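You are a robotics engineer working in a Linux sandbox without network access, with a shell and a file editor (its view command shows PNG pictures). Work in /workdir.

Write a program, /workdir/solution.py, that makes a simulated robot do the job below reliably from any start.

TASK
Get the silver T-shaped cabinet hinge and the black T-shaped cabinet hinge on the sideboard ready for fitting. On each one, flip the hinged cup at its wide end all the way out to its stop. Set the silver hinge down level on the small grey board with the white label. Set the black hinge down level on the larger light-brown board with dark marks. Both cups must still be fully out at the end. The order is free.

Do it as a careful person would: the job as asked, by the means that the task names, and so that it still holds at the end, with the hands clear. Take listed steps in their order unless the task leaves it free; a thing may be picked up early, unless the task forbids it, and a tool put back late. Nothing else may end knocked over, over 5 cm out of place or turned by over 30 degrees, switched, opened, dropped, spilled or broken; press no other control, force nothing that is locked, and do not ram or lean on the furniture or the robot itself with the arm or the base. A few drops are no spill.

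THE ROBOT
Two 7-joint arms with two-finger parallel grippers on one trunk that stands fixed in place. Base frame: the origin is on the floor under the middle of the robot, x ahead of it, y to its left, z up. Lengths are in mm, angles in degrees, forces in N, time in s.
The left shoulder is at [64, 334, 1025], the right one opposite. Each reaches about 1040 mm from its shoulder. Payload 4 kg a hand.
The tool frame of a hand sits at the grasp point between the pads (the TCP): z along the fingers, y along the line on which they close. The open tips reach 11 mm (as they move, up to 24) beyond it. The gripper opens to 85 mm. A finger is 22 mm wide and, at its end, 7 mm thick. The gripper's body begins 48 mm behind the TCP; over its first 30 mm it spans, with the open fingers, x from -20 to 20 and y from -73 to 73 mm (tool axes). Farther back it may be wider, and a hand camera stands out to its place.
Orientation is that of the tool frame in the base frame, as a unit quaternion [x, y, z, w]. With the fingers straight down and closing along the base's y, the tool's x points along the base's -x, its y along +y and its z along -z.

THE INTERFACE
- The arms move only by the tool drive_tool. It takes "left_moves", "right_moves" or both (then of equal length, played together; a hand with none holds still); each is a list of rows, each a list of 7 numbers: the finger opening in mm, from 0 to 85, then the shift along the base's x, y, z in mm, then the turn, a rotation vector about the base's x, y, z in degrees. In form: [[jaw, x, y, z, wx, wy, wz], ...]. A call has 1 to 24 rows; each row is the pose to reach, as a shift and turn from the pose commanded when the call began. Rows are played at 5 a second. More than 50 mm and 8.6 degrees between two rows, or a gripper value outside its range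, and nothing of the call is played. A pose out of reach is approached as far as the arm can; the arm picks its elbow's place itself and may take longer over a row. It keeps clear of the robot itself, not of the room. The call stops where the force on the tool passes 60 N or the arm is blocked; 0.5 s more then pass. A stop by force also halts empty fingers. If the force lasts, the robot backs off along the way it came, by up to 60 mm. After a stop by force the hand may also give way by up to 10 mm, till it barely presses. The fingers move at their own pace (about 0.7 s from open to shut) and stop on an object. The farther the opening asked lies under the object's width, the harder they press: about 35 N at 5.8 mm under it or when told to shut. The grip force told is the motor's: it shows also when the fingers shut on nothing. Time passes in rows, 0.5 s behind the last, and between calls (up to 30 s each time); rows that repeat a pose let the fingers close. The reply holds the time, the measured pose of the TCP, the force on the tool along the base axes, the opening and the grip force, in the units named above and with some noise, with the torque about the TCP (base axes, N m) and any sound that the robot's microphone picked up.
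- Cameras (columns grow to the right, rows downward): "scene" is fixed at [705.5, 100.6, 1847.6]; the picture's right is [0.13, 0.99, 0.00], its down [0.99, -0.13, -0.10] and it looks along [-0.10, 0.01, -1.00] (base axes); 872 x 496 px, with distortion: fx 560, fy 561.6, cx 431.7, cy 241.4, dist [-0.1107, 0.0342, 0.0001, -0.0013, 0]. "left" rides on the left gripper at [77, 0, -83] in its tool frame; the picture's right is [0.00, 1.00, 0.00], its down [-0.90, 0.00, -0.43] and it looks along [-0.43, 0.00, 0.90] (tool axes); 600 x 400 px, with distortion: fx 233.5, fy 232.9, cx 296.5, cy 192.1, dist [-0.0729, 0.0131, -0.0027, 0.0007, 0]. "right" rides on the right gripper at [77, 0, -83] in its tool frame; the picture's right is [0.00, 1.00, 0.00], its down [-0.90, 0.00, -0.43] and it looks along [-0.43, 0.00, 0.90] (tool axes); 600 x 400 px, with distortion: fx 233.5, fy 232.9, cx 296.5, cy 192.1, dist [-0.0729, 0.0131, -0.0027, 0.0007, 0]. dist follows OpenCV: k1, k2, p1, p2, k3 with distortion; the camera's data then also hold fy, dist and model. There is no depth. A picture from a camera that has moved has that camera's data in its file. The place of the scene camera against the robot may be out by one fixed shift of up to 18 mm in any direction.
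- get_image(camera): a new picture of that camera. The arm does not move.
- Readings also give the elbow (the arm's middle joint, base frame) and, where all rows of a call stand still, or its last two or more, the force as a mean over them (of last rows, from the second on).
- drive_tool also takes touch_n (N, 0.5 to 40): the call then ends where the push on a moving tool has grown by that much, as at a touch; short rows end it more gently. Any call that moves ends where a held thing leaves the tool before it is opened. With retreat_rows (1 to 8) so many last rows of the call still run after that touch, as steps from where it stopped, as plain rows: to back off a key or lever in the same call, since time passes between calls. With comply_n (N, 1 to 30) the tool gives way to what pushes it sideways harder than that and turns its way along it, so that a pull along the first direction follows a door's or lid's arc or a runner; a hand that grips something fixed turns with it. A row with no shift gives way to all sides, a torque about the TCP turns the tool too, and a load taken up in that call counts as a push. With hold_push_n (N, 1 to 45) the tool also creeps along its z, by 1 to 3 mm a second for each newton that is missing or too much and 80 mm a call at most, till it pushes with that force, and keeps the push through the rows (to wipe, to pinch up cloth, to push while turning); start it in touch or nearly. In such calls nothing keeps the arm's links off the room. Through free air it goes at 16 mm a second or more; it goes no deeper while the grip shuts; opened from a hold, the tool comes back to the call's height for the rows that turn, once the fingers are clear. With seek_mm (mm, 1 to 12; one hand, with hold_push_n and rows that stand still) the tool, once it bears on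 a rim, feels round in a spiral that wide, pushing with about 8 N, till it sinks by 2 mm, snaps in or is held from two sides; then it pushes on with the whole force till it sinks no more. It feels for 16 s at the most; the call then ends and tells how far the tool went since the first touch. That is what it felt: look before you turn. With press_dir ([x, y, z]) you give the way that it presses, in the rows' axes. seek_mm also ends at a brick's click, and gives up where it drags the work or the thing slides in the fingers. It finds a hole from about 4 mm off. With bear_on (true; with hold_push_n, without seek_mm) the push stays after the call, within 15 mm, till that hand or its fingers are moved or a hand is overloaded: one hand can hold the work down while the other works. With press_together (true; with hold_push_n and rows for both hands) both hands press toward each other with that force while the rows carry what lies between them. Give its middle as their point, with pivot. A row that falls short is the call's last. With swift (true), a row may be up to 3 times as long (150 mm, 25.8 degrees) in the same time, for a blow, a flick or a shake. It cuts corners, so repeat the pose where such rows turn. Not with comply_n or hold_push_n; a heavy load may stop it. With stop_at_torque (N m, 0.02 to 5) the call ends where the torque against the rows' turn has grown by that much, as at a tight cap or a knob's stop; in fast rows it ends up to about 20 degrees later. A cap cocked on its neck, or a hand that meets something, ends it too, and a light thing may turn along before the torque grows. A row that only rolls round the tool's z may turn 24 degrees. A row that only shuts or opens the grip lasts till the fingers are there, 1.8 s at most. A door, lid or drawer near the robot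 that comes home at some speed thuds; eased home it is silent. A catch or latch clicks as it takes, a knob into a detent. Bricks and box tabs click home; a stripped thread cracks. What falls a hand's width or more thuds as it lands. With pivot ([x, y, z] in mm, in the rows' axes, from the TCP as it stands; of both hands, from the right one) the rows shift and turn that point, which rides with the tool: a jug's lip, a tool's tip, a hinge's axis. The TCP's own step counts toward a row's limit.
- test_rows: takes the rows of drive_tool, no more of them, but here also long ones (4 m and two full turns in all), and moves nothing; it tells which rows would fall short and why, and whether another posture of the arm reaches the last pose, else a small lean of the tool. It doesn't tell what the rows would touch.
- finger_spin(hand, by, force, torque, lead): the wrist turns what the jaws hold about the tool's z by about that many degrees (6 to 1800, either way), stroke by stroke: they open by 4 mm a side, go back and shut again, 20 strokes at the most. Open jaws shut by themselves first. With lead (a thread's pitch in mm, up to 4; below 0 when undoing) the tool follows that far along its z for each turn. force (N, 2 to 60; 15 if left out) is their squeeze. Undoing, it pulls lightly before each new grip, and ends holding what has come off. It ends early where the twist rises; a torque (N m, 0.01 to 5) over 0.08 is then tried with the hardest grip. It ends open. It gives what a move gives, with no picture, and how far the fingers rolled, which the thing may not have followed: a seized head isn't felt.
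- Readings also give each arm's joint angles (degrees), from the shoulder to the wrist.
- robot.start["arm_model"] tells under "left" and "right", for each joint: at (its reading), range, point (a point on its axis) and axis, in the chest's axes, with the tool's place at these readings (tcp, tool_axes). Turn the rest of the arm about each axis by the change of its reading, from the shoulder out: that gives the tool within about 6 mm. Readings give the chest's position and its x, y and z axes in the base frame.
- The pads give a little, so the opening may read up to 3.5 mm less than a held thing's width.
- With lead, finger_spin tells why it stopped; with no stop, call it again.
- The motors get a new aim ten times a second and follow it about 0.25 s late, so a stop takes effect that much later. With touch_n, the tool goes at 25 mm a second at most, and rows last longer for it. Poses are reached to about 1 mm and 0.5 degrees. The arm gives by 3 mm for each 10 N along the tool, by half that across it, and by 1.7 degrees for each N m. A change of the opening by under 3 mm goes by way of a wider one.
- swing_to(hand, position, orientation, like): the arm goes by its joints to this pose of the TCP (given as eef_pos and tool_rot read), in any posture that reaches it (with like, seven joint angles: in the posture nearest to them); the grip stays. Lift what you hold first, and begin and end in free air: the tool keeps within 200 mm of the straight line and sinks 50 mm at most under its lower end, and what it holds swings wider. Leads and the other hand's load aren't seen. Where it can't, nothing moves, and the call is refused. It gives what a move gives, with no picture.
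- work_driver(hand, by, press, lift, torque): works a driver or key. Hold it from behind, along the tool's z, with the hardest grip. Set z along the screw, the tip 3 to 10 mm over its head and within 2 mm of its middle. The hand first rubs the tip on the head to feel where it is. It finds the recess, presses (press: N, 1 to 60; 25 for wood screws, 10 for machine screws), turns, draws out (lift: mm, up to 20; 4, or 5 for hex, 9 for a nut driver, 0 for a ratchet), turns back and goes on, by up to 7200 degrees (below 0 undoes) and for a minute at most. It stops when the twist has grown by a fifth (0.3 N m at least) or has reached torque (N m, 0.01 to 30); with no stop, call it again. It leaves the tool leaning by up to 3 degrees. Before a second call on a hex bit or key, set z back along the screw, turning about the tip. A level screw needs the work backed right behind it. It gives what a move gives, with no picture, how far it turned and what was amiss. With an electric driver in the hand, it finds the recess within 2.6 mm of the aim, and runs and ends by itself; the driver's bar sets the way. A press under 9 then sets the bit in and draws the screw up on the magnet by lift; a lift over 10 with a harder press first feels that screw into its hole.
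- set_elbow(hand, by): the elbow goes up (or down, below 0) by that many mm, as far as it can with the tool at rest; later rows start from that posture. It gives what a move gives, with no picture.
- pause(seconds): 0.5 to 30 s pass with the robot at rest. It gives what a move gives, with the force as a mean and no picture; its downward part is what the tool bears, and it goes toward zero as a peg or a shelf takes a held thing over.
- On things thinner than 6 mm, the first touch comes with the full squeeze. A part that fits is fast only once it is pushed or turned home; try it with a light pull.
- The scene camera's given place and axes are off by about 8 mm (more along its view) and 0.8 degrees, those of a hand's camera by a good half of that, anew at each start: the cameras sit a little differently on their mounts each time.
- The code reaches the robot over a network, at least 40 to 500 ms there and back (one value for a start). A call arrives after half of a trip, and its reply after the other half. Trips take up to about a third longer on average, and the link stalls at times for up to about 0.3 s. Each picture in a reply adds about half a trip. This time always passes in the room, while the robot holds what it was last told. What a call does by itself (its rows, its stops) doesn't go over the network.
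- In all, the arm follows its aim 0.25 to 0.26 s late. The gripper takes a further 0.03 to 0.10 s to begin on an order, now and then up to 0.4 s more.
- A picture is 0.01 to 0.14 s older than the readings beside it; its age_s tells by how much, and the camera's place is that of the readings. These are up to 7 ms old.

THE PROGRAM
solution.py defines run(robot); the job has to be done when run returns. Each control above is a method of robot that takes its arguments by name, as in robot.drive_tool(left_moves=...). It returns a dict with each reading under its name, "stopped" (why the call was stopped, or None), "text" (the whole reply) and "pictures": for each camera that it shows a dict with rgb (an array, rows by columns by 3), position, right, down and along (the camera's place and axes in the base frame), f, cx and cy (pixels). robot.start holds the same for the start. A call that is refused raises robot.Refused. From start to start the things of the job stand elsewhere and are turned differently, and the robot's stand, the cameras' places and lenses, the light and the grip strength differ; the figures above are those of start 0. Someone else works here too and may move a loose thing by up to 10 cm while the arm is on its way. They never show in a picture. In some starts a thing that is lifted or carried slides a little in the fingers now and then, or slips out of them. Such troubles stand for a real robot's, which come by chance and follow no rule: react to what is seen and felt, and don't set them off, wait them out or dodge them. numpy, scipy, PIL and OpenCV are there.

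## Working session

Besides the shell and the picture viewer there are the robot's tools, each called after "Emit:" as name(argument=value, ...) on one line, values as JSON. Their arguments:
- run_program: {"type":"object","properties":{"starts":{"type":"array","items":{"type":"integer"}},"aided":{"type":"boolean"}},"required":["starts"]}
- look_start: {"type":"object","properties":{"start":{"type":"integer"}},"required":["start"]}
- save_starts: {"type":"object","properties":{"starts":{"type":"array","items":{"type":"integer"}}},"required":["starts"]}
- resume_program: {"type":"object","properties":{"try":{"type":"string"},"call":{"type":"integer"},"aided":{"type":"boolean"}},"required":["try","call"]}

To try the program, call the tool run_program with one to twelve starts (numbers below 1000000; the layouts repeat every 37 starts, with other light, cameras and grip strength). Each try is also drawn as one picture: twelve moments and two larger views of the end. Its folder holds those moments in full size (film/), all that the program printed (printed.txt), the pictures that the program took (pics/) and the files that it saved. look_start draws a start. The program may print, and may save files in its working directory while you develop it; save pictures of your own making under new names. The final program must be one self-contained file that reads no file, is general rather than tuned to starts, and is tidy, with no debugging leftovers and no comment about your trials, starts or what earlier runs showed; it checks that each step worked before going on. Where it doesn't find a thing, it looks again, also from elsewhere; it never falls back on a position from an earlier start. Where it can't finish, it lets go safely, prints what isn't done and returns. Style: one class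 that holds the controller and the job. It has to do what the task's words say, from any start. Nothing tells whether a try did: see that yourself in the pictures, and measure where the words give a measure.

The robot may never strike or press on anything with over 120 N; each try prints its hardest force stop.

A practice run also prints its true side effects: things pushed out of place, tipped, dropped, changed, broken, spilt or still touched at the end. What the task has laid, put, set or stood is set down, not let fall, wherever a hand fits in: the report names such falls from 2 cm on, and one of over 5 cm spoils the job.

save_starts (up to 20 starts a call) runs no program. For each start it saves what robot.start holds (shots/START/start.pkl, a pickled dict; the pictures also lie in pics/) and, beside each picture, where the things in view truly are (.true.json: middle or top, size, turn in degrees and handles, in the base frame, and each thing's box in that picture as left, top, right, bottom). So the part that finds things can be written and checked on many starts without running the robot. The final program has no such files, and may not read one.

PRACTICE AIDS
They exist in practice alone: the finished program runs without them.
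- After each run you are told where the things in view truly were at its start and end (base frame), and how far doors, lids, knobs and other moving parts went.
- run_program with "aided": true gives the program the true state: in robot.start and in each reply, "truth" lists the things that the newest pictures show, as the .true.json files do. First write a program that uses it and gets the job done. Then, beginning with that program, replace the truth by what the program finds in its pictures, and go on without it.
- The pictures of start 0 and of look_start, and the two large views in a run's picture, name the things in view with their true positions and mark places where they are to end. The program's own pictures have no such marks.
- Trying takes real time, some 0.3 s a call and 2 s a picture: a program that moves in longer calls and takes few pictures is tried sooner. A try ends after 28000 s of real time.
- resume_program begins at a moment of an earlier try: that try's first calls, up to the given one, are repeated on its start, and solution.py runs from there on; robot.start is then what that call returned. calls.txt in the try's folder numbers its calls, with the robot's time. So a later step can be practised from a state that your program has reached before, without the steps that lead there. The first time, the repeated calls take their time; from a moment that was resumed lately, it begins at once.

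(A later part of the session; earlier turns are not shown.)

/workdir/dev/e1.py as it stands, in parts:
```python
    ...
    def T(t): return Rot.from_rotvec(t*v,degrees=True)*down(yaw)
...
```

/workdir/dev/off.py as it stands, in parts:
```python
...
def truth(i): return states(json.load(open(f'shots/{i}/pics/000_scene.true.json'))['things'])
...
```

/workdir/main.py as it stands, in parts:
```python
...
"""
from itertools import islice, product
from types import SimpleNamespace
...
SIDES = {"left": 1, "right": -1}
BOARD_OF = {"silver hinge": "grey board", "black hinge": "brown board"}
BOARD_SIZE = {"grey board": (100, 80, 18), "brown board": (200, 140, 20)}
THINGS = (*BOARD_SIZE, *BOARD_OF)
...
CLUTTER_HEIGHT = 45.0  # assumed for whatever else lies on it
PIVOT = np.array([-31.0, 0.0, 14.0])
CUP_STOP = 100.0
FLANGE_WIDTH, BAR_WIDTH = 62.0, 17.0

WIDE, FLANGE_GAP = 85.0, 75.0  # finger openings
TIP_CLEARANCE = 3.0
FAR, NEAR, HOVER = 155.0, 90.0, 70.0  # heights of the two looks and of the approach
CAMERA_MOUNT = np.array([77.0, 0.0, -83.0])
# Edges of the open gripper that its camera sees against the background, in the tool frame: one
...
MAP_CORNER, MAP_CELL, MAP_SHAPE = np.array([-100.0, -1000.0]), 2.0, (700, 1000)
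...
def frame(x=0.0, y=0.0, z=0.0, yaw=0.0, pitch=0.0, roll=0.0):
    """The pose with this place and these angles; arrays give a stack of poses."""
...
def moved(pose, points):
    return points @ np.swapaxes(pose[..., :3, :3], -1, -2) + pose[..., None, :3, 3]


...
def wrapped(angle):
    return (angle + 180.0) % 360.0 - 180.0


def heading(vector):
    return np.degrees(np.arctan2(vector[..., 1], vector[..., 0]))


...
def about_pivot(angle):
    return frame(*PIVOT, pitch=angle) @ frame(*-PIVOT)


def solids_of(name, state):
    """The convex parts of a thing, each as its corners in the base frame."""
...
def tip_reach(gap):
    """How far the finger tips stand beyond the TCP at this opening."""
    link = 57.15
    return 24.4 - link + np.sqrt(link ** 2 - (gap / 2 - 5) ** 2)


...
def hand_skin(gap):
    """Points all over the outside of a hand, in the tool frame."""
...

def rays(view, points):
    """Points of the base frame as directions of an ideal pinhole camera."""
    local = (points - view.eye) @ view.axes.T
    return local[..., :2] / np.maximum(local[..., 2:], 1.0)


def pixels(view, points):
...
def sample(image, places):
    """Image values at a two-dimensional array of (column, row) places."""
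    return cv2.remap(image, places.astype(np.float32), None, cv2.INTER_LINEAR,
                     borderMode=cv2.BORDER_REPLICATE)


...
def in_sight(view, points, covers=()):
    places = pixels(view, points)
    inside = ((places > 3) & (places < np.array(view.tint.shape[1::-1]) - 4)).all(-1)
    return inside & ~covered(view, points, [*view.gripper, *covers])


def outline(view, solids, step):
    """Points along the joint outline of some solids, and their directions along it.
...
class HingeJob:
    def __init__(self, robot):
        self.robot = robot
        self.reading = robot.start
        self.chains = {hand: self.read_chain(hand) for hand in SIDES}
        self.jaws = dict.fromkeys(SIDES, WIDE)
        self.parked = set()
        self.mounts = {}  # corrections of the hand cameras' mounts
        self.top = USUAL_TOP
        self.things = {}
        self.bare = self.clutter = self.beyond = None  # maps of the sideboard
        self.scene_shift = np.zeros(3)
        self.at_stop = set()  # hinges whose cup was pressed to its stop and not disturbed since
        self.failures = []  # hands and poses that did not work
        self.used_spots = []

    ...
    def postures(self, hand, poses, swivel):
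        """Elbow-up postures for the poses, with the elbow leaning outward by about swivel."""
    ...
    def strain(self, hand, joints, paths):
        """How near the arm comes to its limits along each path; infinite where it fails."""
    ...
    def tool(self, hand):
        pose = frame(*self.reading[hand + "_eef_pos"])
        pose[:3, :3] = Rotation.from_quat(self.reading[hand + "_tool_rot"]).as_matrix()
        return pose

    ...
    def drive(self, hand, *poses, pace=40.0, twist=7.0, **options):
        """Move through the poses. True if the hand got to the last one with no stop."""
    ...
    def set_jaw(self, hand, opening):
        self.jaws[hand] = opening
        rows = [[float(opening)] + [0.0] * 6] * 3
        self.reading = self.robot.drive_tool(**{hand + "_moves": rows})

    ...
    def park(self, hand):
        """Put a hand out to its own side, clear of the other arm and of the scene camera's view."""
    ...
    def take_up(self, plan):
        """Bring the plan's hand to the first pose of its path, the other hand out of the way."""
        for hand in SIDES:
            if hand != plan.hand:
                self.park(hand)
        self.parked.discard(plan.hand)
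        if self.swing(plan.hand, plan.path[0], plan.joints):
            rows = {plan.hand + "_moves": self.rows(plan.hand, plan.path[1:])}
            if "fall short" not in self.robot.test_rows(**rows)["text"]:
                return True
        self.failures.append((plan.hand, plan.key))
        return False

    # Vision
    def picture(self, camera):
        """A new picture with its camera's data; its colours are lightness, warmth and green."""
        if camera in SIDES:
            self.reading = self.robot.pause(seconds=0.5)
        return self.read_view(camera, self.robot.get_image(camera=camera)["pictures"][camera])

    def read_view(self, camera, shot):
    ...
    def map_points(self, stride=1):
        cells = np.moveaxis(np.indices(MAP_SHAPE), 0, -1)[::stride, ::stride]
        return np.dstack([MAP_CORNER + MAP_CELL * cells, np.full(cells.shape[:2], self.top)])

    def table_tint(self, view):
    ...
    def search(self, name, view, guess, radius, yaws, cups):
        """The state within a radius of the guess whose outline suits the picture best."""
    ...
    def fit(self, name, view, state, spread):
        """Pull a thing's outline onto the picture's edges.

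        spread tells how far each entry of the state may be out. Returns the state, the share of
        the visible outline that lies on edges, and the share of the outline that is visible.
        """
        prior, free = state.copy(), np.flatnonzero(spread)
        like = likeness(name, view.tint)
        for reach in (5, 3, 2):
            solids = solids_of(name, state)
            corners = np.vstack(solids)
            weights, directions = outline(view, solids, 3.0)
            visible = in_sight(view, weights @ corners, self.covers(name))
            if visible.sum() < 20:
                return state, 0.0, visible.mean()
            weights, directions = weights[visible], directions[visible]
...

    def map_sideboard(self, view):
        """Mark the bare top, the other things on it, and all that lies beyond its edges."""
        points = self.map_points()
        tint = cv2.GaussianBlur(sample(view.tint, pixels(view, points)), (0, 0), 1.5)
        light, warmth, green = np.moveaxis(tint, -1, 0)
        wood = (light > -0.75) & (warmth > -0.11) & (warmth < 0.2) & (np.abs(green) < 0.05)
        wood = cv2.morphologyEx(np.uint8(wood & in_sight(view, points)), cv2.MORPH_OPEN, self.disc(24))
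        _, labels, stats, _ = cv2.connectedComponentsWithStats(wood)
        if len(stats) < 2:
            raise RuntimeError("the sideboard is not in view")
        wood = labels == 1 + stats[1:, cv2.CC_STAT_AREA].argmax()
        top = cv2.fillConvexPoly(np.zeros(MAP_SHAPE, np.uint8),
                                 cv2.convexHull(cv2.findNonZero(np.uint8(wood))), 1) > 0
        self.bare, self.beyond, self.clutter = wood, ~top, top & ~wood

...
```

View /workdir/tmp/a.png

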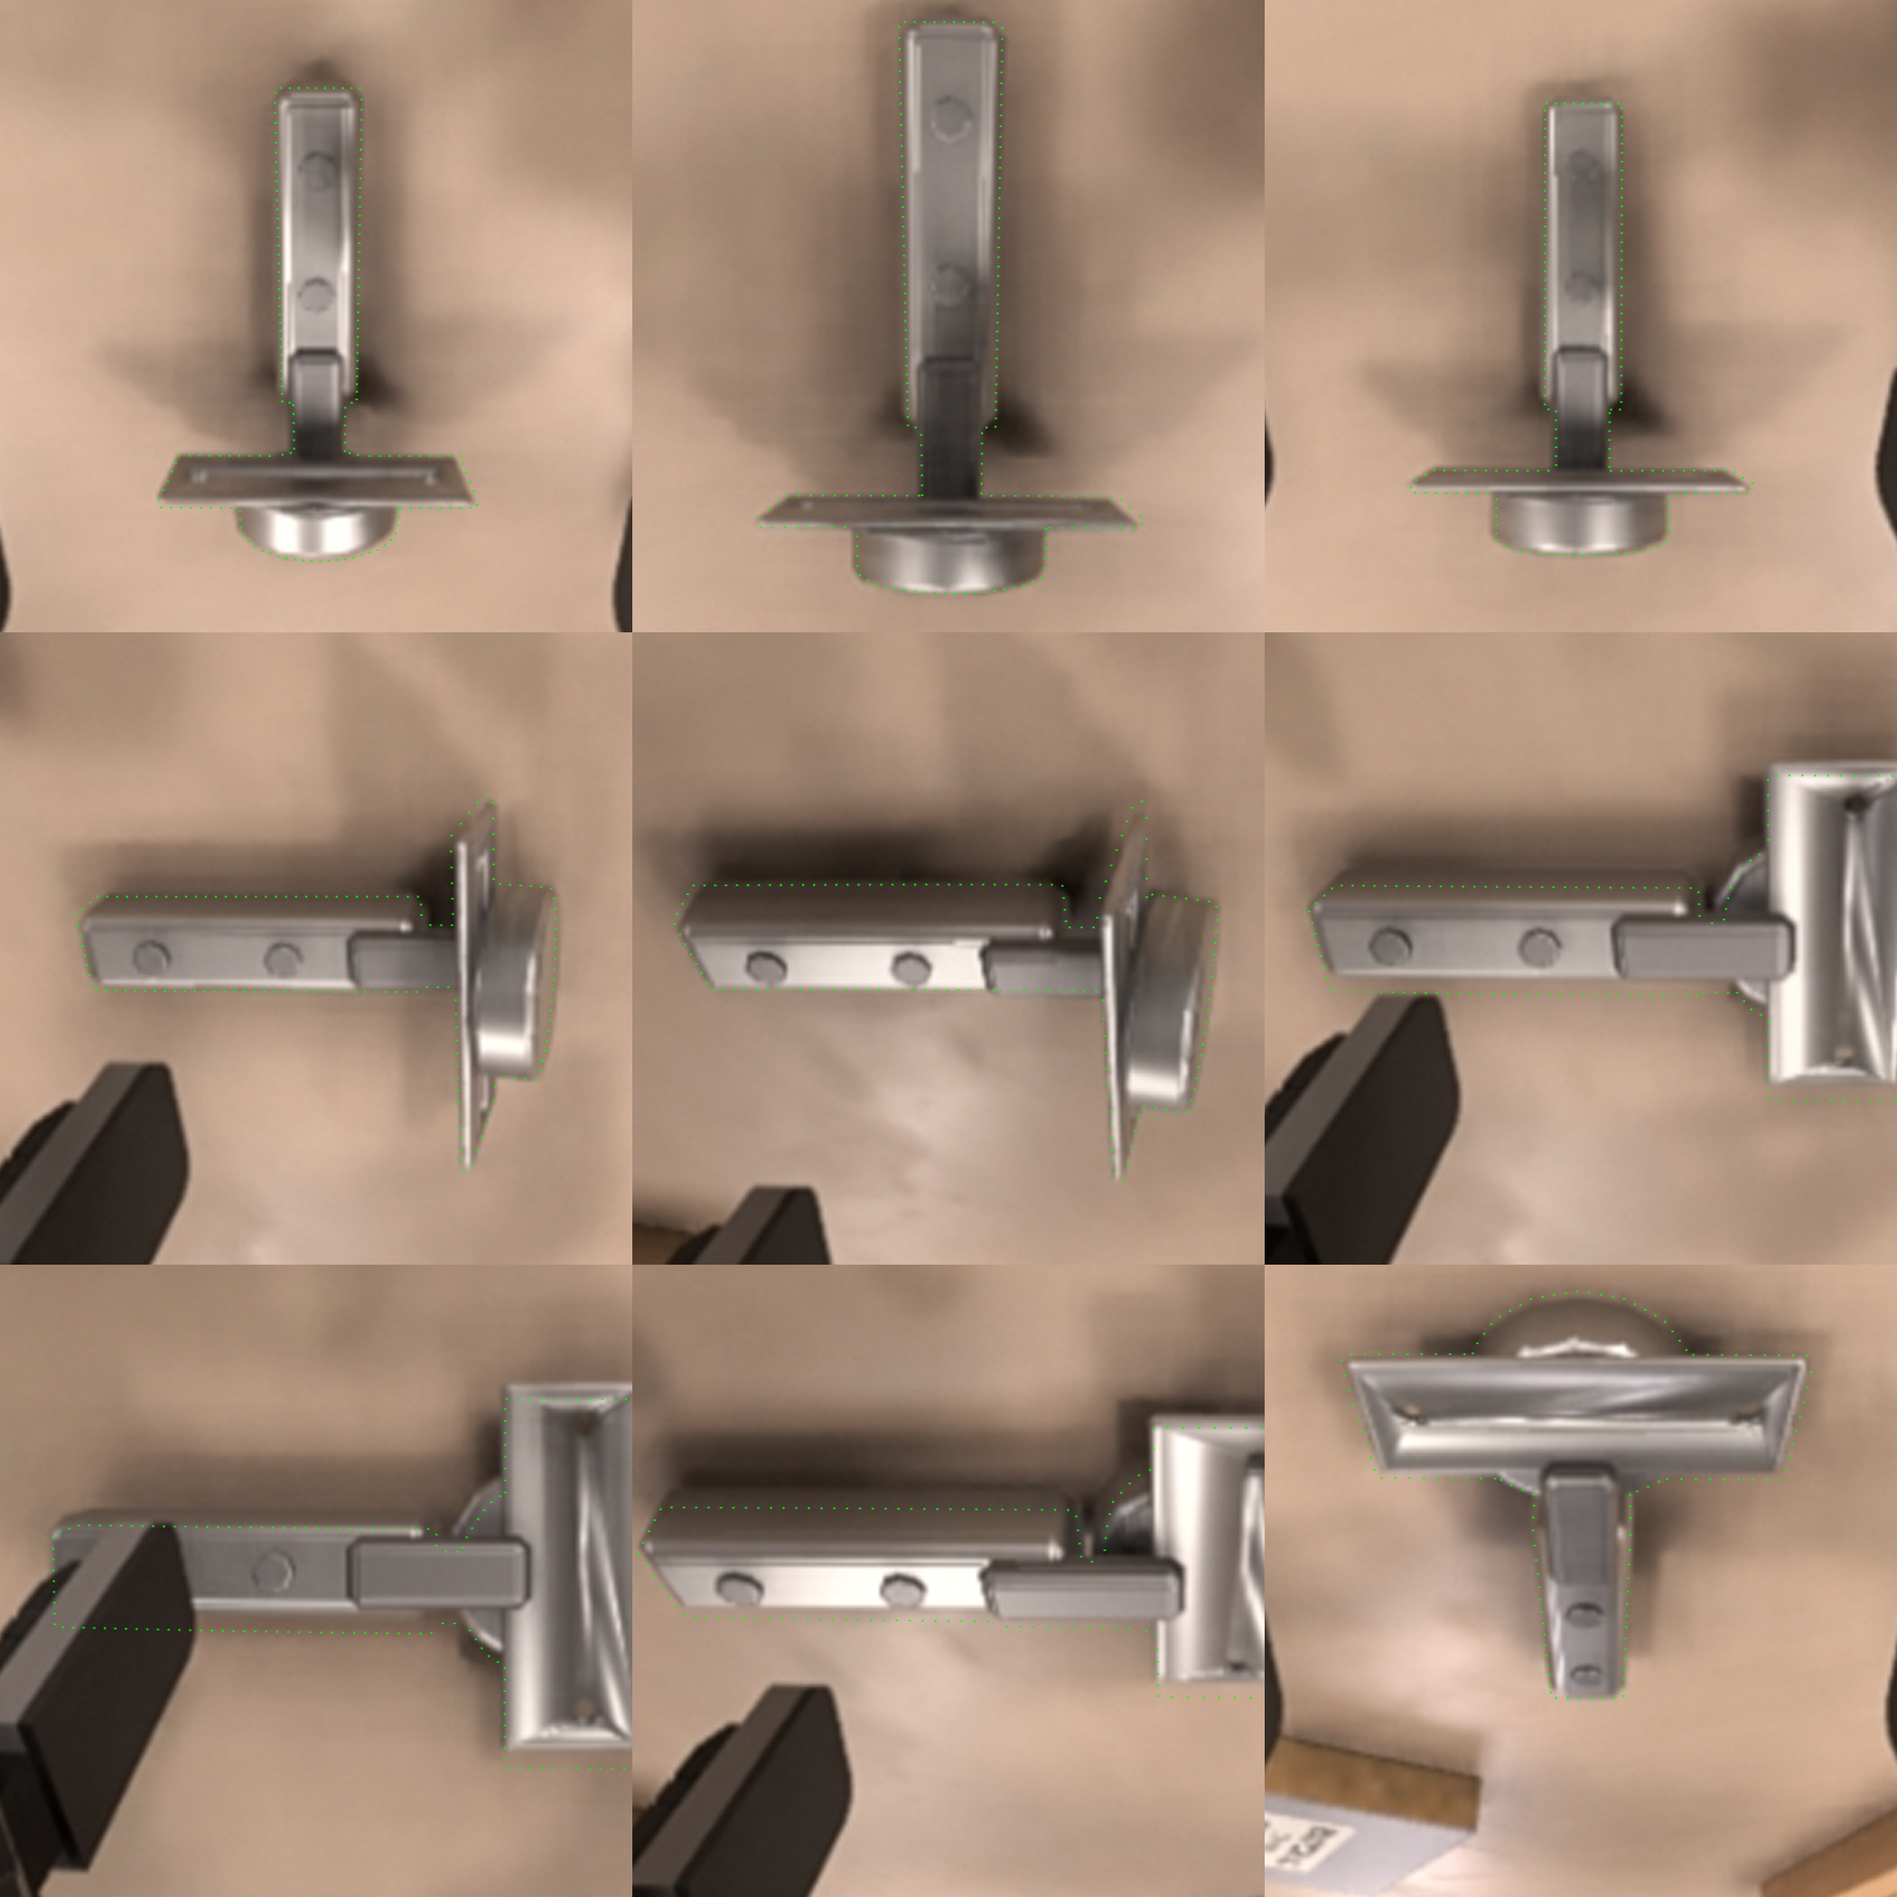

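```bash
cd /workdir && python3 - <<'EOF'
s=open('main.py').read()

s=s.replace("from itertools import islice, product","from itertools import product")
s=s.replace('''CUP_STOP = 100.0
FLANGE_WIDTH, BAR_WIDTH = 62.0, 17.0
''','''FLANGE_MIDDLE = np.array([-43.0, 0.0, 13.0])
BAR_ENDS = np.array([[-20.0, 0.0, 0.0], [46.0, 0.0, 0.0]])
CUP_STOP, OVERTURN, LONGEST_STROKE = 100.0, 15.0, 40.0
FLANGE_WIDTH, BAR_WIDTH = 62.0, 17.0
''')
s=s.replace('''FAR, NEAR, HOVER = 155.0, 90.0, 70.0  # heights of the two looks and of the approach
''','''FAR, NEAR, HOVER = 170.0, 90.0, 55.0  # heights for swings, close looks and the last descent
CARRY_HEIGHT, CARRY_CLEARANCE = 30.0, 17.0
''')

s=s.replace('''def rays(view, points):
''','''def astride(tilt, facing):
    """The tool across a hinge, leaning toward its tail; facing 1 has the camera on that side."""
    return frame(pitch=tilt) @ frame(yaw=90 - 90 * facing, roll=180)


def look_from(attitude, height):
    """The tool pose at a height that points at the origin."""
    return attitude @ frame(z=height / attitude[2, 2])


def bar_grip(place, tilt, facing):
    """The tool pose, in a hinge's frame, that holds its bar."""
    lean = np.sin(np.radians(tilt))
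    tips = frame(place - 12 * lean, 0, TIP_CLEARANCE + 11 * abs(lean))
    return tips @ astride(tilt, facing) @ frame(z=-tip_reach(BAR_WIDTH))


def flange_strokes(cup, tilt, facing):
    """Rows of tool poses, in a hinge's frame, that turn its cup on until the pads slip."""
    cup = min(cup, CUP_STOP - 10) if cup > 20 else 0.0
    count = int(np.ceil((CUP_STOP + OVERTURN - cup) / LONGEST_STROKE))
    sweep, share = (CUP_STOP + OVERTURN - cup) / count, np.linspace(0, 1, 9)
    strokes, lean = [], np.radians(tilt)
    for angle in cup + sweep * np.arange(count):
        middle = moved(about_pivot(angle), FLANGE_MIDDLE)[0]
        depth = min(12, (middle[2] - TIP_CLEARANCE - 11 * abs(np.sin(lean))) / np.cos(lean))
        grip = frame(*middle) @ astride(tilt, facing) @ frame(z=depth - tip_reach(FLANGE_WIDTH))
        strokes.append(frame(z=2 * share) @ about_pivot(sweep * share) @ grip)
    return np.array(strokes)


def rays(view, points):
''',1)

s=s.replace('''        self.bare = self.clutter = self.beyond = None  # maps of the sideboard
        self.scene_shift = np.zeros(3)
''','''        self.unsure = set()  # things to look for before the next step
        self.bare = self.clutter = self.beyond = None  # maps of the sideboard
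        self.scene_shift = np.zeros(3)
''')
s=s.replace("self.failures = []  # hands and poses that did not work","self.failures = set()  # ways that did not work")
s=s.replace('''        self.failures.append((plan.hand, plan.key))
        return False
''','''        self.failures.add((plan.hand, plan.key))
        return False
''')

i=s.index("    def map_sideboard(self, view):")
s=s[:i]+'''    def locate(self, name, view, guess, radius):
        """The state of a thing within a radius of the guess; None if the picture lacks it."""
        cups = (0,) if name in BOARD_SIZE else (0, 35, 70, CUP_STOP)
        yaws = guess[3] + np.arange(0, 180 if name in BOARD_SIZE else 360, 9)
        level = np.array([*guess[:2], self.top, guess[3], 0, 0, guess[6]])
        score, state = self.search(name, view, level, radius, yaws, [guess[6]])
        if name in BOARD_OF:
            for board in self.things.keys() & BOARD_SIZE:
                raised = np.array([*self.things[board][:2], self.surface(board), *level[3:]])
                reach = BOARD_SIZE[board][0] / 2
                if (np.abs(raised - guess)[:2] < reach + radius).all():
                    found = self.search(name, view, raised, reach, yaws, [guess[6]])
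                    if found[0] > score and self.margin_on(board, found[1][:3]) > -10:
                        score, state = found
            state = self.settled(state)
        score, state = self.search(name, view, state, 12, state[3] + np.array([-4, 0, 4]), cups)
        state, on_edge, visible = self.fit(name, view, state, (9, 9, 0, 9, 0, 0, 15 * len(cups[1:2])))
        state[6] = np.clip(state[6], 0, CUP_STOP + 10)
        return state if visible > 0.35 and on_edge > 0.55 and score > 0.3 * visible else None

    def track(self, view, focus):
        """Measure the things in focus, and any other that is no longer where it was."""
        for name in THINGS[::-1]:
            state = self.things[name]
            if name not in focus:
                if np.linalg.norm(view.eye - state[:3]) > 380:
                    continue
                _, on_edge, visible = self.fit(name, view, state, (5, 5, 0, 5, 0, 0, 0))
                if visible < 0.7 or on_edge > 0.5:
                    continue
            found = self.locate(name, view, state, 130)
            if found is None:
                self.unsure.add(name)
            else:
                self.things[name] = found
                self.unsure.discard(name)
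        return not self.unsure.intersection(focus)

    # The sideboard

    def map_sideboard(self, view):
        """Mark the bare top, the other things on it, and all that lies beyond its edges."""
        points = self.map_points()
        tint = cv2.GaussianBlur(sample(view.tint, pixels(view, points)), (0, 0), 1.5)
        light, warmth, green = np.moveaxis(tint, -1, 0)
        wood = (light > -0.75) & (warmth > -0.11) & (warmth < 0.2) & (np.abs(green) < 0.05)
        wood = np.uint8(wood & in_sight(view, points))
        _, labels, stats, _ = cv2.connectedComponentsWithStats(
            cv2.morphologyEx(wood, cv2.MORPH_OPEN, self.disc(24)))
        if len(stats) < 2:
            raise RuntimeError("the sideboard is not in view")
        self.bare = labels == 1 + stats[1:, cv2.CC_STAT_AREA].argmax()
        top = np.zeros(MAP_SHAPE, np.uint8)
        self.stamp(top, points[self.bare], 1)
        self.beyond = top == 0
        self.clutter = cv2.erode(top, self.disc(8)) & (1 - wood)

    @staticmethod
    def disc(radius):
        size = 2 * int(round(radius / MAP_CELL)) + 1
        return cv2.getStructuringElement(cv2.MORPH_ELLIPSE, (size, size))

    def cells(self, points):
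        index = np.rint(((points - self.scene_shift)[..., :2] - MAP_CORNER) / MAP_CELL).astype(int)
        return tuple(np.moveaxis(np.clip(index, 0, np.array(MAP_SHAPE) - 1), -1, 0))

    def stamp(self, image, points, value):
        cv2.fillConvexPoly(image, cv2.convexHull(np.int32(np.c_[self.cells(points)[::-1]])), value)

    def heights(self, margin, without=None):
        """How high things stand over the top, each widened by a margin."""
        heights = np.float32(self.clutter) * CLUTTER_HEIGHT
        solids = [solid for name, state in self.things.items() if name != without
                  for solid in solids_of(name, state)]
        for solid in sorted(solids, key=lambda solid: solid[:, 2].max()):
            self.stamp(heights, solid, solid[:, 2].max() - self.top)
        return cv2.dilate(heights, self.disc(margin))

    def is_clear(self, heights, poses, skin):
        points = moved(np.asarray(poses), skin)
        points = points[points[..., 2] < self.top + 70]
        return (points[:, 2] - self.top > heights[self.cells(points)] + 1.5).all()

    @staticmethod
    def room(blocked):
        """The distance from each cell to the nearest blocked one."""
        return MAP_CELL * cv2.distanceTransform(np.uint8(~blocked), cv2.DIST_L2, 5)

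    def surface(self, board):
        return self.top + BOARD_SIZE[board][2]

    def margin_on(self, board, points):
        """How far points lie inside a board's outline."""
        local = moved(np.linalg.inv(frame(*self.things[board][:4])), points)
        return (np.array(BOARD_SIZE[board][:2]) / 2 - np.abs(local[..., :2])).min(-1)

    def settled(self, state):
        """A hinge's state at rest: on the top, on a board, or leaning on a board's edge."""
        state = np.array([*state[:2], self.top, state[3], 0, 0, state[6]])
        along = np.linspace(*BAR_ENDS, 34)
        for board in self.things.keys() & BOARD_SIZE:
            over = along[self.margin_on(board, moved(frame(*state[:4]), along)) > 0, 0]
            if len(over) < 3:
                continue
            height = BOARD_SIZE[board][2]
            if over.min() < -8 < over.max():
                state[2] += height
                break
            foot, edge = (-45, over.min()) if over.min() > -8 else (46, over.max())
            slope = height / (edge - foot)
            state[2], state[4] = self.top - slope * foot, -np.degrees(np.arctan(slope))
        return state

    # Planning

    def choose(self, options, fits=lambda option: True):
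        """The cheapest option that fits and whose path an arm can follow, with arm and posture."""
        if not options:
            return None
        paths, ranked = np.array([option.path for option in options]), []
        for hand, swivel in product(SIDES, (0, 35)):
            stretch = self.stretch(hand, paths).max(1)
            near = np.flatnonzero(stretch < 0.975)
            if len(near):
                joints = self.postures(hand, paths[near, 0], swivel)
                costs = (self.strain(hand, joints, paths[near]) + 8 * (hand in self.parked)
                         + 200 * np.maximum(stretch[near] - 0.9, 0)
                         + np.abs(joints - self.reading[hand + "_joint angles"]).sum(1) / 60
                         + np.maximum(-SIDES[hand] * paths[near, :, 1, 3].T, 0).max(0) / 15)
                ranked += [(cost + options[i].cost, i, hand, posture)
                           for cost, i, posture in zip(costs, near, joints) if np.isfinite(cost)]
        for _, i, hand, joints in sorted(ranked, key=lambda entry: entry[0]):
            if (hand, options[i].key) not in self.failures and fits(options[i]):
                return SimpleNamespace(**vars(options[i]), hand=hand, joints=joints)
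        return None

    @staticmethod
    def option(path, cost, **details):
        key = tuple(np.rint(np.append(path[2:4, :3, 3] / 8, path[[0, -1], :3, 0] * 4)))
        return SimpleNamespace(path=path, cost=cost, key=key, **details)

    def plan_look(self, point):
        """A look at a point from as nearly above as an arm can manage."""
        options = []
        for chain, lean, yaw in product(self.chains.values(), (0, 20, 40, 55), range(0, 360, 30)):
            attitude = frame(yaw=heading(point - chain.shoulder), pitch=-lean) @ frame(yaw=yaw, roll=180)
            pose = frame(*point) @ look_from(attitude, FAR)
            sight = moved(pose, CAMERA_MOUNT)[0] - point
            slant = np.degrees(np.arccos(sight[2] / np.linalg.norm(sight)))
            if slant < 50:
                options.append(self.option(np.array([pose] * 4), slant / 2))
        return self.choose(options)

    def plan_flip(self, hinge, state):
        """Strokes that flip a cup where the hinge lies, if it lies well and leaves room."""
        base = frame(*state[:6])
        ends = moved(base, BAR_ENDS)
        if state[2] > self.top + 1:
            rest = max(self.margin_on(board, ends).min() for board in BOARD_SIZE)
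        else:
            rest = self.room(self.beyond)[self.cells(ends)].min() - 15
        if rest < 0 or state[4]:
            return None
        heights, skin, options = self.heights(6, without=hinge), hand_skin(FLANGE_GAP), []
        heights[heights > state[2] - self.top + 3] += 5
        for tilt, facing in product((-40, -30, -20, -10, 0, 10), (1, -1)):
            strokes = base @ flange_strokes(state[6], tilt, facing)
            look = astride(tilt + 20, facing)
            far, near = base @ look_from(look, FAR), base @ look_from(look, NEAR)
            path = [far, near, frame(z=HOVER) @ strokes[0, 0], *strokes[0, ::8], *strokes[-1, ::8], near]
            if max(facing * tilt, facing * (tilt + 38)) < 29 and self.is_clear(heights, strokes, skin):
                options.append(self.option(np.array(path), abs(tilt + 20) / 3, tilt=tilt, facing=facing))
        return self.choose(options)

    def route(self, heights, start, goal):
        """Hinge poses from start to goal, low over what lies between and round what is tall."""
        share = np.linspace(0, 1, 7)[:, None]
        across = np.cross((0, 0, 1), goal[:3] - start[:3])
        ways = (start[:4] + share * (goal - start)[:4] + np.array([0, -1, 1, -2, 2])[:, None, None]
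                * share * (1 - share) * np.append(0.7 * across, 0))
        ways[..., 2] = heights[self.cells(ways[..., :3])]
        cost = ways[..., 2].sum(1) + 99 * self.beyond[self.cells(ways[..., :3])].sum(1)
        way = ways[np.argmin(cost + (0, 25, 25, 70, 70))]
        way[:, 2] = self.top + np.maximum(way[:, 2] + CARRY_CLEARANCE, CARRY_HEIGHT)
        return frame(*way.T)

    def plan_carry(self, hinge, state, goals):
        """A grip on the bar and a way to one of the goals, each a place, a yaw and a cost."""
        base, around, apart = frame(*state[:6]), self.heights(3), self.heights(6, without=hinge)
        skins, grips = {gap: hand_skin(gap) for gap in (42, 28)}, []
        for place, tilt, facing in product((13, 24, 34, 2), (0, -15, 15, 30, -30, 42, 52), (1, -1)):
            grip = bar_grip(place, tilt, facing)
            gaps = [gap for gap, skin in skins.items() if self.is_clear(around, base @ grip, skin)]
            if gaps and facing * tilt < 20 and sum(g[2:4] == (tilt, facing) for g in grips) < 1:
                cost = abs(tilt) / 4 + abs(place - 13) / 3 + 42 - gaps[0] + max(facing * tilt, 0) / 3
                grips.append((grip, gaps[0], tilt, facing, cost))
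        below, options = self.heights(80, without=hinge), []
        for *place, yaw, goal_cost in goals:
            short = wrapped(yaw - state[3])
            for turn in [short] + [short - 360 * np.sign(short)] * int(abs(short) > 120):
                goal = np.array([*place, state[3] + turn, 0, 0, state[6]])
                route, end = self.route(below, state, goal), frame(*goal[:4])
                for grip, gap, tilt, facing, cost in grips:
                    far, near = (look_from(astride(tilt, facing), height) for height in (FAR, NEAR))
                    path = [base @ far, base @ near, frame(z=HOVER) @ base @ grip, base @ grip,
                            *route @ grip, end @ grip, frame(z=HOVER) @ end @ grip, end @ near]
                    options.append(self.option(np.array(path), cost + goal_cost + abs(turn) / 30,
                                               grip=grip, gap=gap, goal=goal, near=near))
        return self.choose(options, lambda o: self.is_clear(apart, o.path[4:], skins[o.gap]))

    def board_goals(self, hinge):
        """Ways for a hinge to lie on its board: best in the middle and along it."""
        board = BOARD_OF[hinge]
        state, (length, width, _) = self.things[board], BOARD_SIZE[board]
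        inward = -state[:2] / np.linalg.norm(state[:2]) * max(width / 2 - 42, 0)
        across = 14 if length < 120 else 0
        return [(*state[:2] + share * inward, self.surface(board), state[3] + turn,
                 across * abs(np.sin(np.radians(turn))) + 20 * share)
                for turn in range(0, 360, 20) for share in (0, 1)[:1 + inward.any()]]

    def plan_detour(self, hinge):
        """A carry to a free spot from which the next step of the job can be done."""
        state, board = self.things[hinge], self.things[BOARD_OF[hinge]]
        spots = self.map_points(15).reshape(-1, 3)
        room = self.room(self.beyond | (self.heights(0, without=hinge) > 0))[self.cells(spots)]
        shoulder = min((chain.shoulder for chain in self.chains.values()),
                       key=lambda shoulder: np.linalg.norm(shoulder - board[:3]))
        costs = (np.linalg.norm(spots - state[:3], axis=1) / 3 + 4 * np.maximum(110 - room, 0)
                 + np.abs(np.linalg.norm(spots - shoulder, axis=1) - 570))
        costs[room < 60] = np.inf
        for _ in range(8):
            for used in self.used_spots[-4:]:
                costs[np.linalg.norm(spots - used, axis=1) < 70] = np.inf
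            if np.isinf(costs.min()):
                break
            spot = spots[costs.argmin()]
            self.used_spots.append(spot)
            goals = [(*spot, heading(shoulder - spot) + turn, abs(turn) / 3)
                     for turn in (0, -25, 25, -50, 50, -90, 90)]
            plan = self.plan_carry(hinge, state, goals)
            if plan and self.plan_next(hinge, plan.goal):
                return plan
        return None

    def plan_next(self, hinge, state):
        """The next step for a hinge in this state, if it can be done right there."""
        real, self.things[hinge] = self.things[hinge], state
        if self.is_out(hinge):
            plan = self.plan_carry(hinge, state, self.board_goals(hinge))
        else:
            plan = self.plan_flip(hinge, state)
        self.things[hinge] = real
        return plan

    # Looking

    def look_at(self, point):
        """A hand camera's picture of a place, or None if no hand gets there."""
        for _ in range(4):
            plan = self.plan_look(point)
            if plan is None:
                break
            if self.take_up(plan):
                view = self.picture(plan.hand)
                self.failures.add((plan.hand, plan.key))  # the next look comes from elsewhere
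                if plan.hand in self.mounts:
                    return view
        return None

    def overview(self, names):
        """Find things anywhere on the sideboard: by the scene camera, or else by the hands'."""
        for hand in SIDES:
            self.park(hand)
        view, missing = self.picture("scene"), list(names)
        first = self.bare is None
        if first:
            self.map_sideboard(view)
        top = self.map_points()[~self.beyond]
        low, high = top.min(0), top.max(0)
        places = [np.array([x, y, self.top]) for x in np.linspace(low[0] + 170, high[0] - 170, 2)
                  for y in np.arange(high[1] - 150, max(low[1], -600), -280)]
        for place in [None, *places]:
            if place is not None:
                view = self.look_at(place)
            middle, radius = ((low + high) / 2, (high - low)[:2] / 2 + 30) if place is None else (place, 200)
            for name in missing[:] if view else ():
                cup = self.things[name][6] if name in self.things else 0
                found = self.locate(name, view, np.array([*middle, 0, 0, 0, cup]), radius)
                if found is not None:
                    self.things[name] = found
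                    missing.remove(name)
            if not missing:
                return
        raise RuntimeError(f"the {missing[0]} cannot be found")

    def inspect(self, name):
        """Measure a thing from close by, searching the sideboard if it is gone; gives the view."""
        for attempt in range(4):
            if attempt == 2:
                self.overview([name])
            view = self.look_at(self.things[name][:3])
            if view and self.track(view, [name]):
                return view
        raise RuntimeError(f"the {name} cannot be made out")

    def survey(self):
        """Find the things, measure the height of the top and align the map with the hands."""
        self.overview(THINGS)
        known = np.zeros(MAP_SHAPE, np.uint8)
        for name, state in self.things.items():
            self.stamp(known, np.vstack(solids_of(name, state)), 1)
        self.clutter[cv2.dilate(known, self.disc(16)) > 0] = 0
        self.clutter = cv2.morphologyEx(self.clutter, cv2.MORPH_OPEN, self.disc(4))
        rough, levels = dict(self.things), []
        for name in THINGS:
            view = self.inspect(name)
            if name in BOARD_SIZE:
                self.things[name] = self.fit(name, view, self.things[name], (30, 30, 30, 9, 0, 0, 0))[0]
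                levels.append(self.things[name][2])
                self.top = np.mean(levels)
                for state in self.things.values():
                    state[2] = self.top
        self.scene_shift[:2] = np.median([self.things[n] - rough[n] for n in THINGS], axis=0)[:2]

    def look_closely(self, hand, *names):
        """Measure things from where the hand is. True if each is about where it was thought."""
        before = dict(self.things)
        view = self.picture(hand)
        if hand not in self.mounts:
            self.unsure.update(names)
            return False
        self.track(view, names)
        changes = np.array([self.things[name] - before[name] for name in THINGS])
        return (not self.unsure.intersection(names) and np.abs(changes[:, :3]).max() < 12
                and np.abs(wrapped(2 * changes[:, 3])).max() < 24)

    # The job

    def is_out(self, hinge):
        return hinge in self.at_stop and self.things[hinge][6] > CUP_STOP - 14

    def is_placed(self, hinge):
        state, board = self.things[hinge], BOARD_OF[hinge]
        return self.margin_on(board, state[:3])[0] > 27 and abs(state[2] - self.surface(board)) < 3

    def approach(self, hinge, plan):
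        """Bring a hand close over a hinge. True if the plan still holds after a look from there."""
        if not self.take_up(plan):
            return False
        if not self.drive(plan.hand, plan.path[1]):
            self.failures.add((plan.hand, plan.key))
            return False
        return self.look_closely(plan.hand, hinge)

    def grasp(self, plan, pose, width):
        """Feel the way down to a pose and close the fingers. True if they hold that width."""
        if self.drive(plan.hand, pose, pace=5, touch_n=5):
            self.set_jaw(plan.hand, 0)
            if self.grips(plan.hand, width):
                return True
        self.failures.add((plan.hand, plan.key))
        return False

    def withdraw(self, hand, opening, look, *names):
        """Let go, back off upward and look at what has been done."""
        self.set_jaw(hand, opening)
        self.drive(hand, frame(z=HOVER) @ self.tool(hand), pace=20)
        self.jaws[hand] = WIDE
        self.drive(hand, look)
        self.look_closely(hand, *names)

    def flip(self, hinge, plan):
        if not self.approach(hinge, plan):
            return
        hand, state = plan.hand, self.things[hinge]
        base = frame(*state[:6])
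        strokes = base @ flange_strokes(state[6], plan.tilt, plan.facing)
        self.jaws[hand] = FLANGE_GAP
        self.drive(hand, frame(z=HOVER) @ strokes[0, 0])
        for number, stroke in enumerate(strokes):
            if number:
                self.set_jaw(hand, FLANGE_GAP)
            if not self.grasp(plan, stroke[0], FLANGE_WIDTH):
                break
            if not (self.drive(hand, *stroke[1:]) and self.grips(hand, FLANGE_WIDTH)):
                self.failures.add((hand, plan.key))
                break
            state[6] += (CUP_STOP - state[6]) / (len(strokes) - number)
        else:
            self.at_stop.add(hinge)
        self.withdraw(hand, FLANGE_GAP, plan.path[-1], hinge)

    def bring(self, hinge, plan, goal):
        """Carry the held hinge to over a goal. True if it got there."""
        route = self.route(self.heights(80, without=hinge), self.things[hinge], goal)
        arrived = self.drive(plan.hand, *route @ plan.grip, pace=25, twist=6)
        pose = self.tool(plan.hand) @ np.linalg.inv(plan.grip)
        yaw = goal[3] + wrapped(heading(pose[:3, 0]) - goal[3])
        self.things[hinge] = np.array([*pose[:3, 3], yaw, 0, 0, goal[6]])
        return arrived and self.grips(plan.hand, BAR_WIDTH)

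    def carry(self, hinge, plan):
        hand, board, goal = plan.hand, BOARD_OF[hinge], plan.goal.copy()
        planned, spot = self.things[hinge][3], self.things[board].copy()
        if not self.approach(hinge, plan):
            return
        self.things[hinge][3] = planned + wrapped(self.things[hinge][3] - planned)
        start = self.things[hinge].copy()
        grip = frame(*start[:6]) @ plan.grip
        self.jaws[hand] = plan.gap
        self.drive(hand, frame(z=HOVER) @ grip)
        if self.grasp(plan, grip, BAR_WIDTH):
            arrived = self.bring(hinge, plan, goal)
            if arrived and goal[2] > self.top:
                found = self.locate(board, self.picture(hand), spot, 130)
                if found is None:
                    self.unsure.add(board)
                    arrived = False
                elif np.linalg.norm(found[:2] - spot[:2]) > 3:
                    self.things[board] = found
                    goal[:2] += found[:2] - spot[:2]
                    arrived = self.bring(hinge, plan, goal)
            if not arrived and self.grips(hand, BAR_WIDTH):
                self.failures.add((hand, plan.key))
                self.bring(hinge, plan, start)
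            self.things[hinge] = self.settled(self.things[hinge])
            if self.grips(hand, BAR_WIDTH):
                self.set_down(hand, frame(*self.things[hinge][:4]) @ plan.grip)
            else:
                self.at_stop.discard(hinge)
                self.drive(hand, frame(z=25) @ self.tool(hand))
        self.withdraw(hand, plan.gap, frame(*self.things[hinge][:4]) @ plan.near, hinge, board)

    def set_down(self, hand, pose):
        """Lower a held hinge to the pose, and on until it bears on what is under it."""
        if self.drive(hand, frame(z=9) @ pose, pace=4, touch_n=8):
            self.drive(hand, frame(z=-6) @ pose, pace=1.2, touch_n=8)

    def prepare(self, hinge):
        """Work on a hinge step by step until it is done or no step is left."""
        for _ in range(12):
            for name in (hinge, BOARD_OF[hinge]):
                if name in self.unsure:
                    self.inspect(name)
            if self.is_out(hinge) and self.is_placed(hinge):
                return
            plan = self.plan_next(hinge, self.things[hinge]) or self.plan_detour(hinge)
            if plan is None:
                return
            (self.carry if hasattr(plan, "goal") else self.flip)(hinge, plan)

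    def undone(self):
        return [hinge for hinge in BOARD_OF if hinge in self.unsure or hinge not in self.things
                or not (self.is_out(hinge) and self.is_placed(hinge))]

    def run(self):
        self.survey()
        for _ in range(3):
            for hinge in self.undone():
                self.prepare(hinge)
            for hinge in BOARD_OF:
                self.track(self.inspect(hinge), [BOARD_OF[hinge]])
            if not self.undone():
                break
        for hand in SIDES:
            self.park(hand)
        for hinge in self.undone():
            print(f"Not done: the {hinge}.")


def run(robot):
    HingeJob(robot).run()
'''
s=s.replace('''        return np.dstack([MAP_CORNER + MAP_CELL * cells, np.full(cells.shape[:2], self.top)])
''','''        points = np.dstack([MAP_CORNER + MAP_CELL * cells, np.full(cells.shape[:2], self.top)])
        return points + self.scene_shift
''')
s=s.replace("        prior, free = state.copy(), np.flatnonzero(spread)\n","        prior, free, spread = state.copy(), np.flatnonzero(spread), np.array(spread)\n")
open('main.py','w').write(s)
EOF
cat > dev/t8.py <<'EOF'
from dev.off import *
import sys
def setup(i):
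    j=job(i); T=truth(i)
    v=j.read_view('scene',j.robot.start['pictures']['scene']); j.map_sideboard(v)
    j.things={n:j.fit(n,v,j.search(n,v,T[n],40,[T[n][3]],[0])[1],(9,9,0,9,0,0,0))[0] for n in THINGS}
    known = np.zeros(MAP_SHAPE, np.uint8)
    for name, state in j.things.items(): j.stamp(known, np.vstack(solids_of(name, state)), 1)
    j.clutter[cv2.dilate(known, j.disc(16)) > 0] = 0
    j.clutter = cv2.morphologyEx(j.clutter, cv2.MORPH_OPEN, j.disc(4))
    j.scene_shift[:2]=np.median([T[n]-j.things[n] for n in THINGS],0)[:2]
    j.things=dict(T)
    return j
if __name__=='__main__':
  for i in [int(a) for a in sys.argv[1:]] or range(20):
    j=setup(i); print('start',i)
    for n in THINGS:
        t0=time.time(); p=j.plan_look(j.things[n][:3])
        if p is None: print('  look',n,'NONE')
    for h in BOARD_OF:
        for k in range(6):
            if j.is_out(h) and j.is_placed(h): break
            t0=time.time(); st=j.things[h]
            p=j.plan_next(h,st); kind='next'
            if p is None: p=j.plan_detour(h); kind='detour'
            if p is None: print('  ',h,'NO PLAN',st); break
            if hasattr(p,'goal'):
                tilt=np.degrees(np.arcsin(-p.grip[0,2]))
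                print('  ',h,kind,'carry',p.hand,st[[0,1,3]],'->',p.goal[:4],'gap',p.gap,'tilt %.0f'%tilt,'fac %.0f'%np.sign(p.grip[0,0]),'cost %.0f'%p.cost,p.joints.round(),'%.1fs'%(time.time()-t0)); j.things[h]=p.goal
            else:
                print('  ',h,kind,'flip',p.hand,st[[0,1,3]],p.tilt,p.facing,p.joints.round(),'%.1fs'%(time.time()-t0)); st[6]=100; j.at_stop.add(h)
EOF
python3 -m dev.t8 0 1 2
```

```text
start 0
   silver hinge next flip left [545.71 197.23 -19.  ] -20 1 [15. 27.  0. 64. -0. 90.  4.] 0.2s
   silver hinge next carry left [545.71 197.23 -19.  ] -> [663.  57. 938. -49.] gap 42 tilt -15 fac 1 cost 5 [34.  9. 24. 91. -6. 66. 10.] 1.1s
   black hinge detour carry left [673.54 -85.35 -55.  ] -> [ 500.24  -29.47  920.   -129.77] gap 42 tilt -30 fac 1 cost 40 [ 21.  29.  -6.  68. -14.  58.  35.] 1.5s
   black hinge next flip left [ 500.24  -29.47 -129.77] -20 1 [39. 38.  1. 45. -0. 98. 91.] 0.3s
   black hinge next carry left [ 500.24  -29.47 -129.77] -> [ 785.  295.  940. -177.] gap 42 tilt 15 fac -1 cost 5 [ 65.  41.  36.  44.  -8. 100. -88.] 1.7s
start 1
   silver hinge next flip left [ 460.03  120.35 -134.  ] -20 1 [ 27.  19.   0.  75.   0.  86. 106.] 0.3s
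   silver hinge next carry right [ 460.03  120.35 -134.  ] -> [ 601. -165.  938. -185.] gap 42 tilt 15 fac -1 cost 5 [ 28.  27. -36.  71.  20.  73. -16.] 1.7s
   black hinge next flip right [ 462.52 -146.24  -79.  ] -20 -1 [ -2.  22. -40.  76.  14.  87.  64.] 0.4s
   black hinge next carry right [ 462.52 -146.24  -79.  ] -> [ 847. -190.  940. -152.] gap 42 tilt 42 fac -1 cost 13 [-48.  37. -51.  75. -13.  89. 103.] 1.3s
start 2
   silver hinge next flip left [621.74 320.5  -30.  ] -20 1 [ 14.  38.  33.  48. -20.  99.  40.] 0.2s
   silver hinge next carry left [621.74 320.5  -30.  ] -> [ 580.  -54.  938. -100.] gap 42 tilt -30 fac 1 cost 15 [-26.   8.  -8.  97. -25.  56.  59.] 1.1s
   black hinge detour carry right [ 636.26   54.5  -150.  ] -> [ 512.72  102.26  920.   -206.74] gap 42 tilt 15 fac -1 cost 6 [35. 37.  1. 47.  0. 80. -4.] 1.6s
   black hinge next flip right [ 512.72  102.26 -206.74] 10 -1 [ 71.  41.   9.  46.  24.  93. -89.] 0.3s
   black hinge next carry left [ 512.72  102.26 -206.74] -> [ 710.  192.  940. -203.] gap 42 tilt 15 fac -1 cost 4 [26. 10. -0. 90.  0. 66.  0.] 1.8s
```

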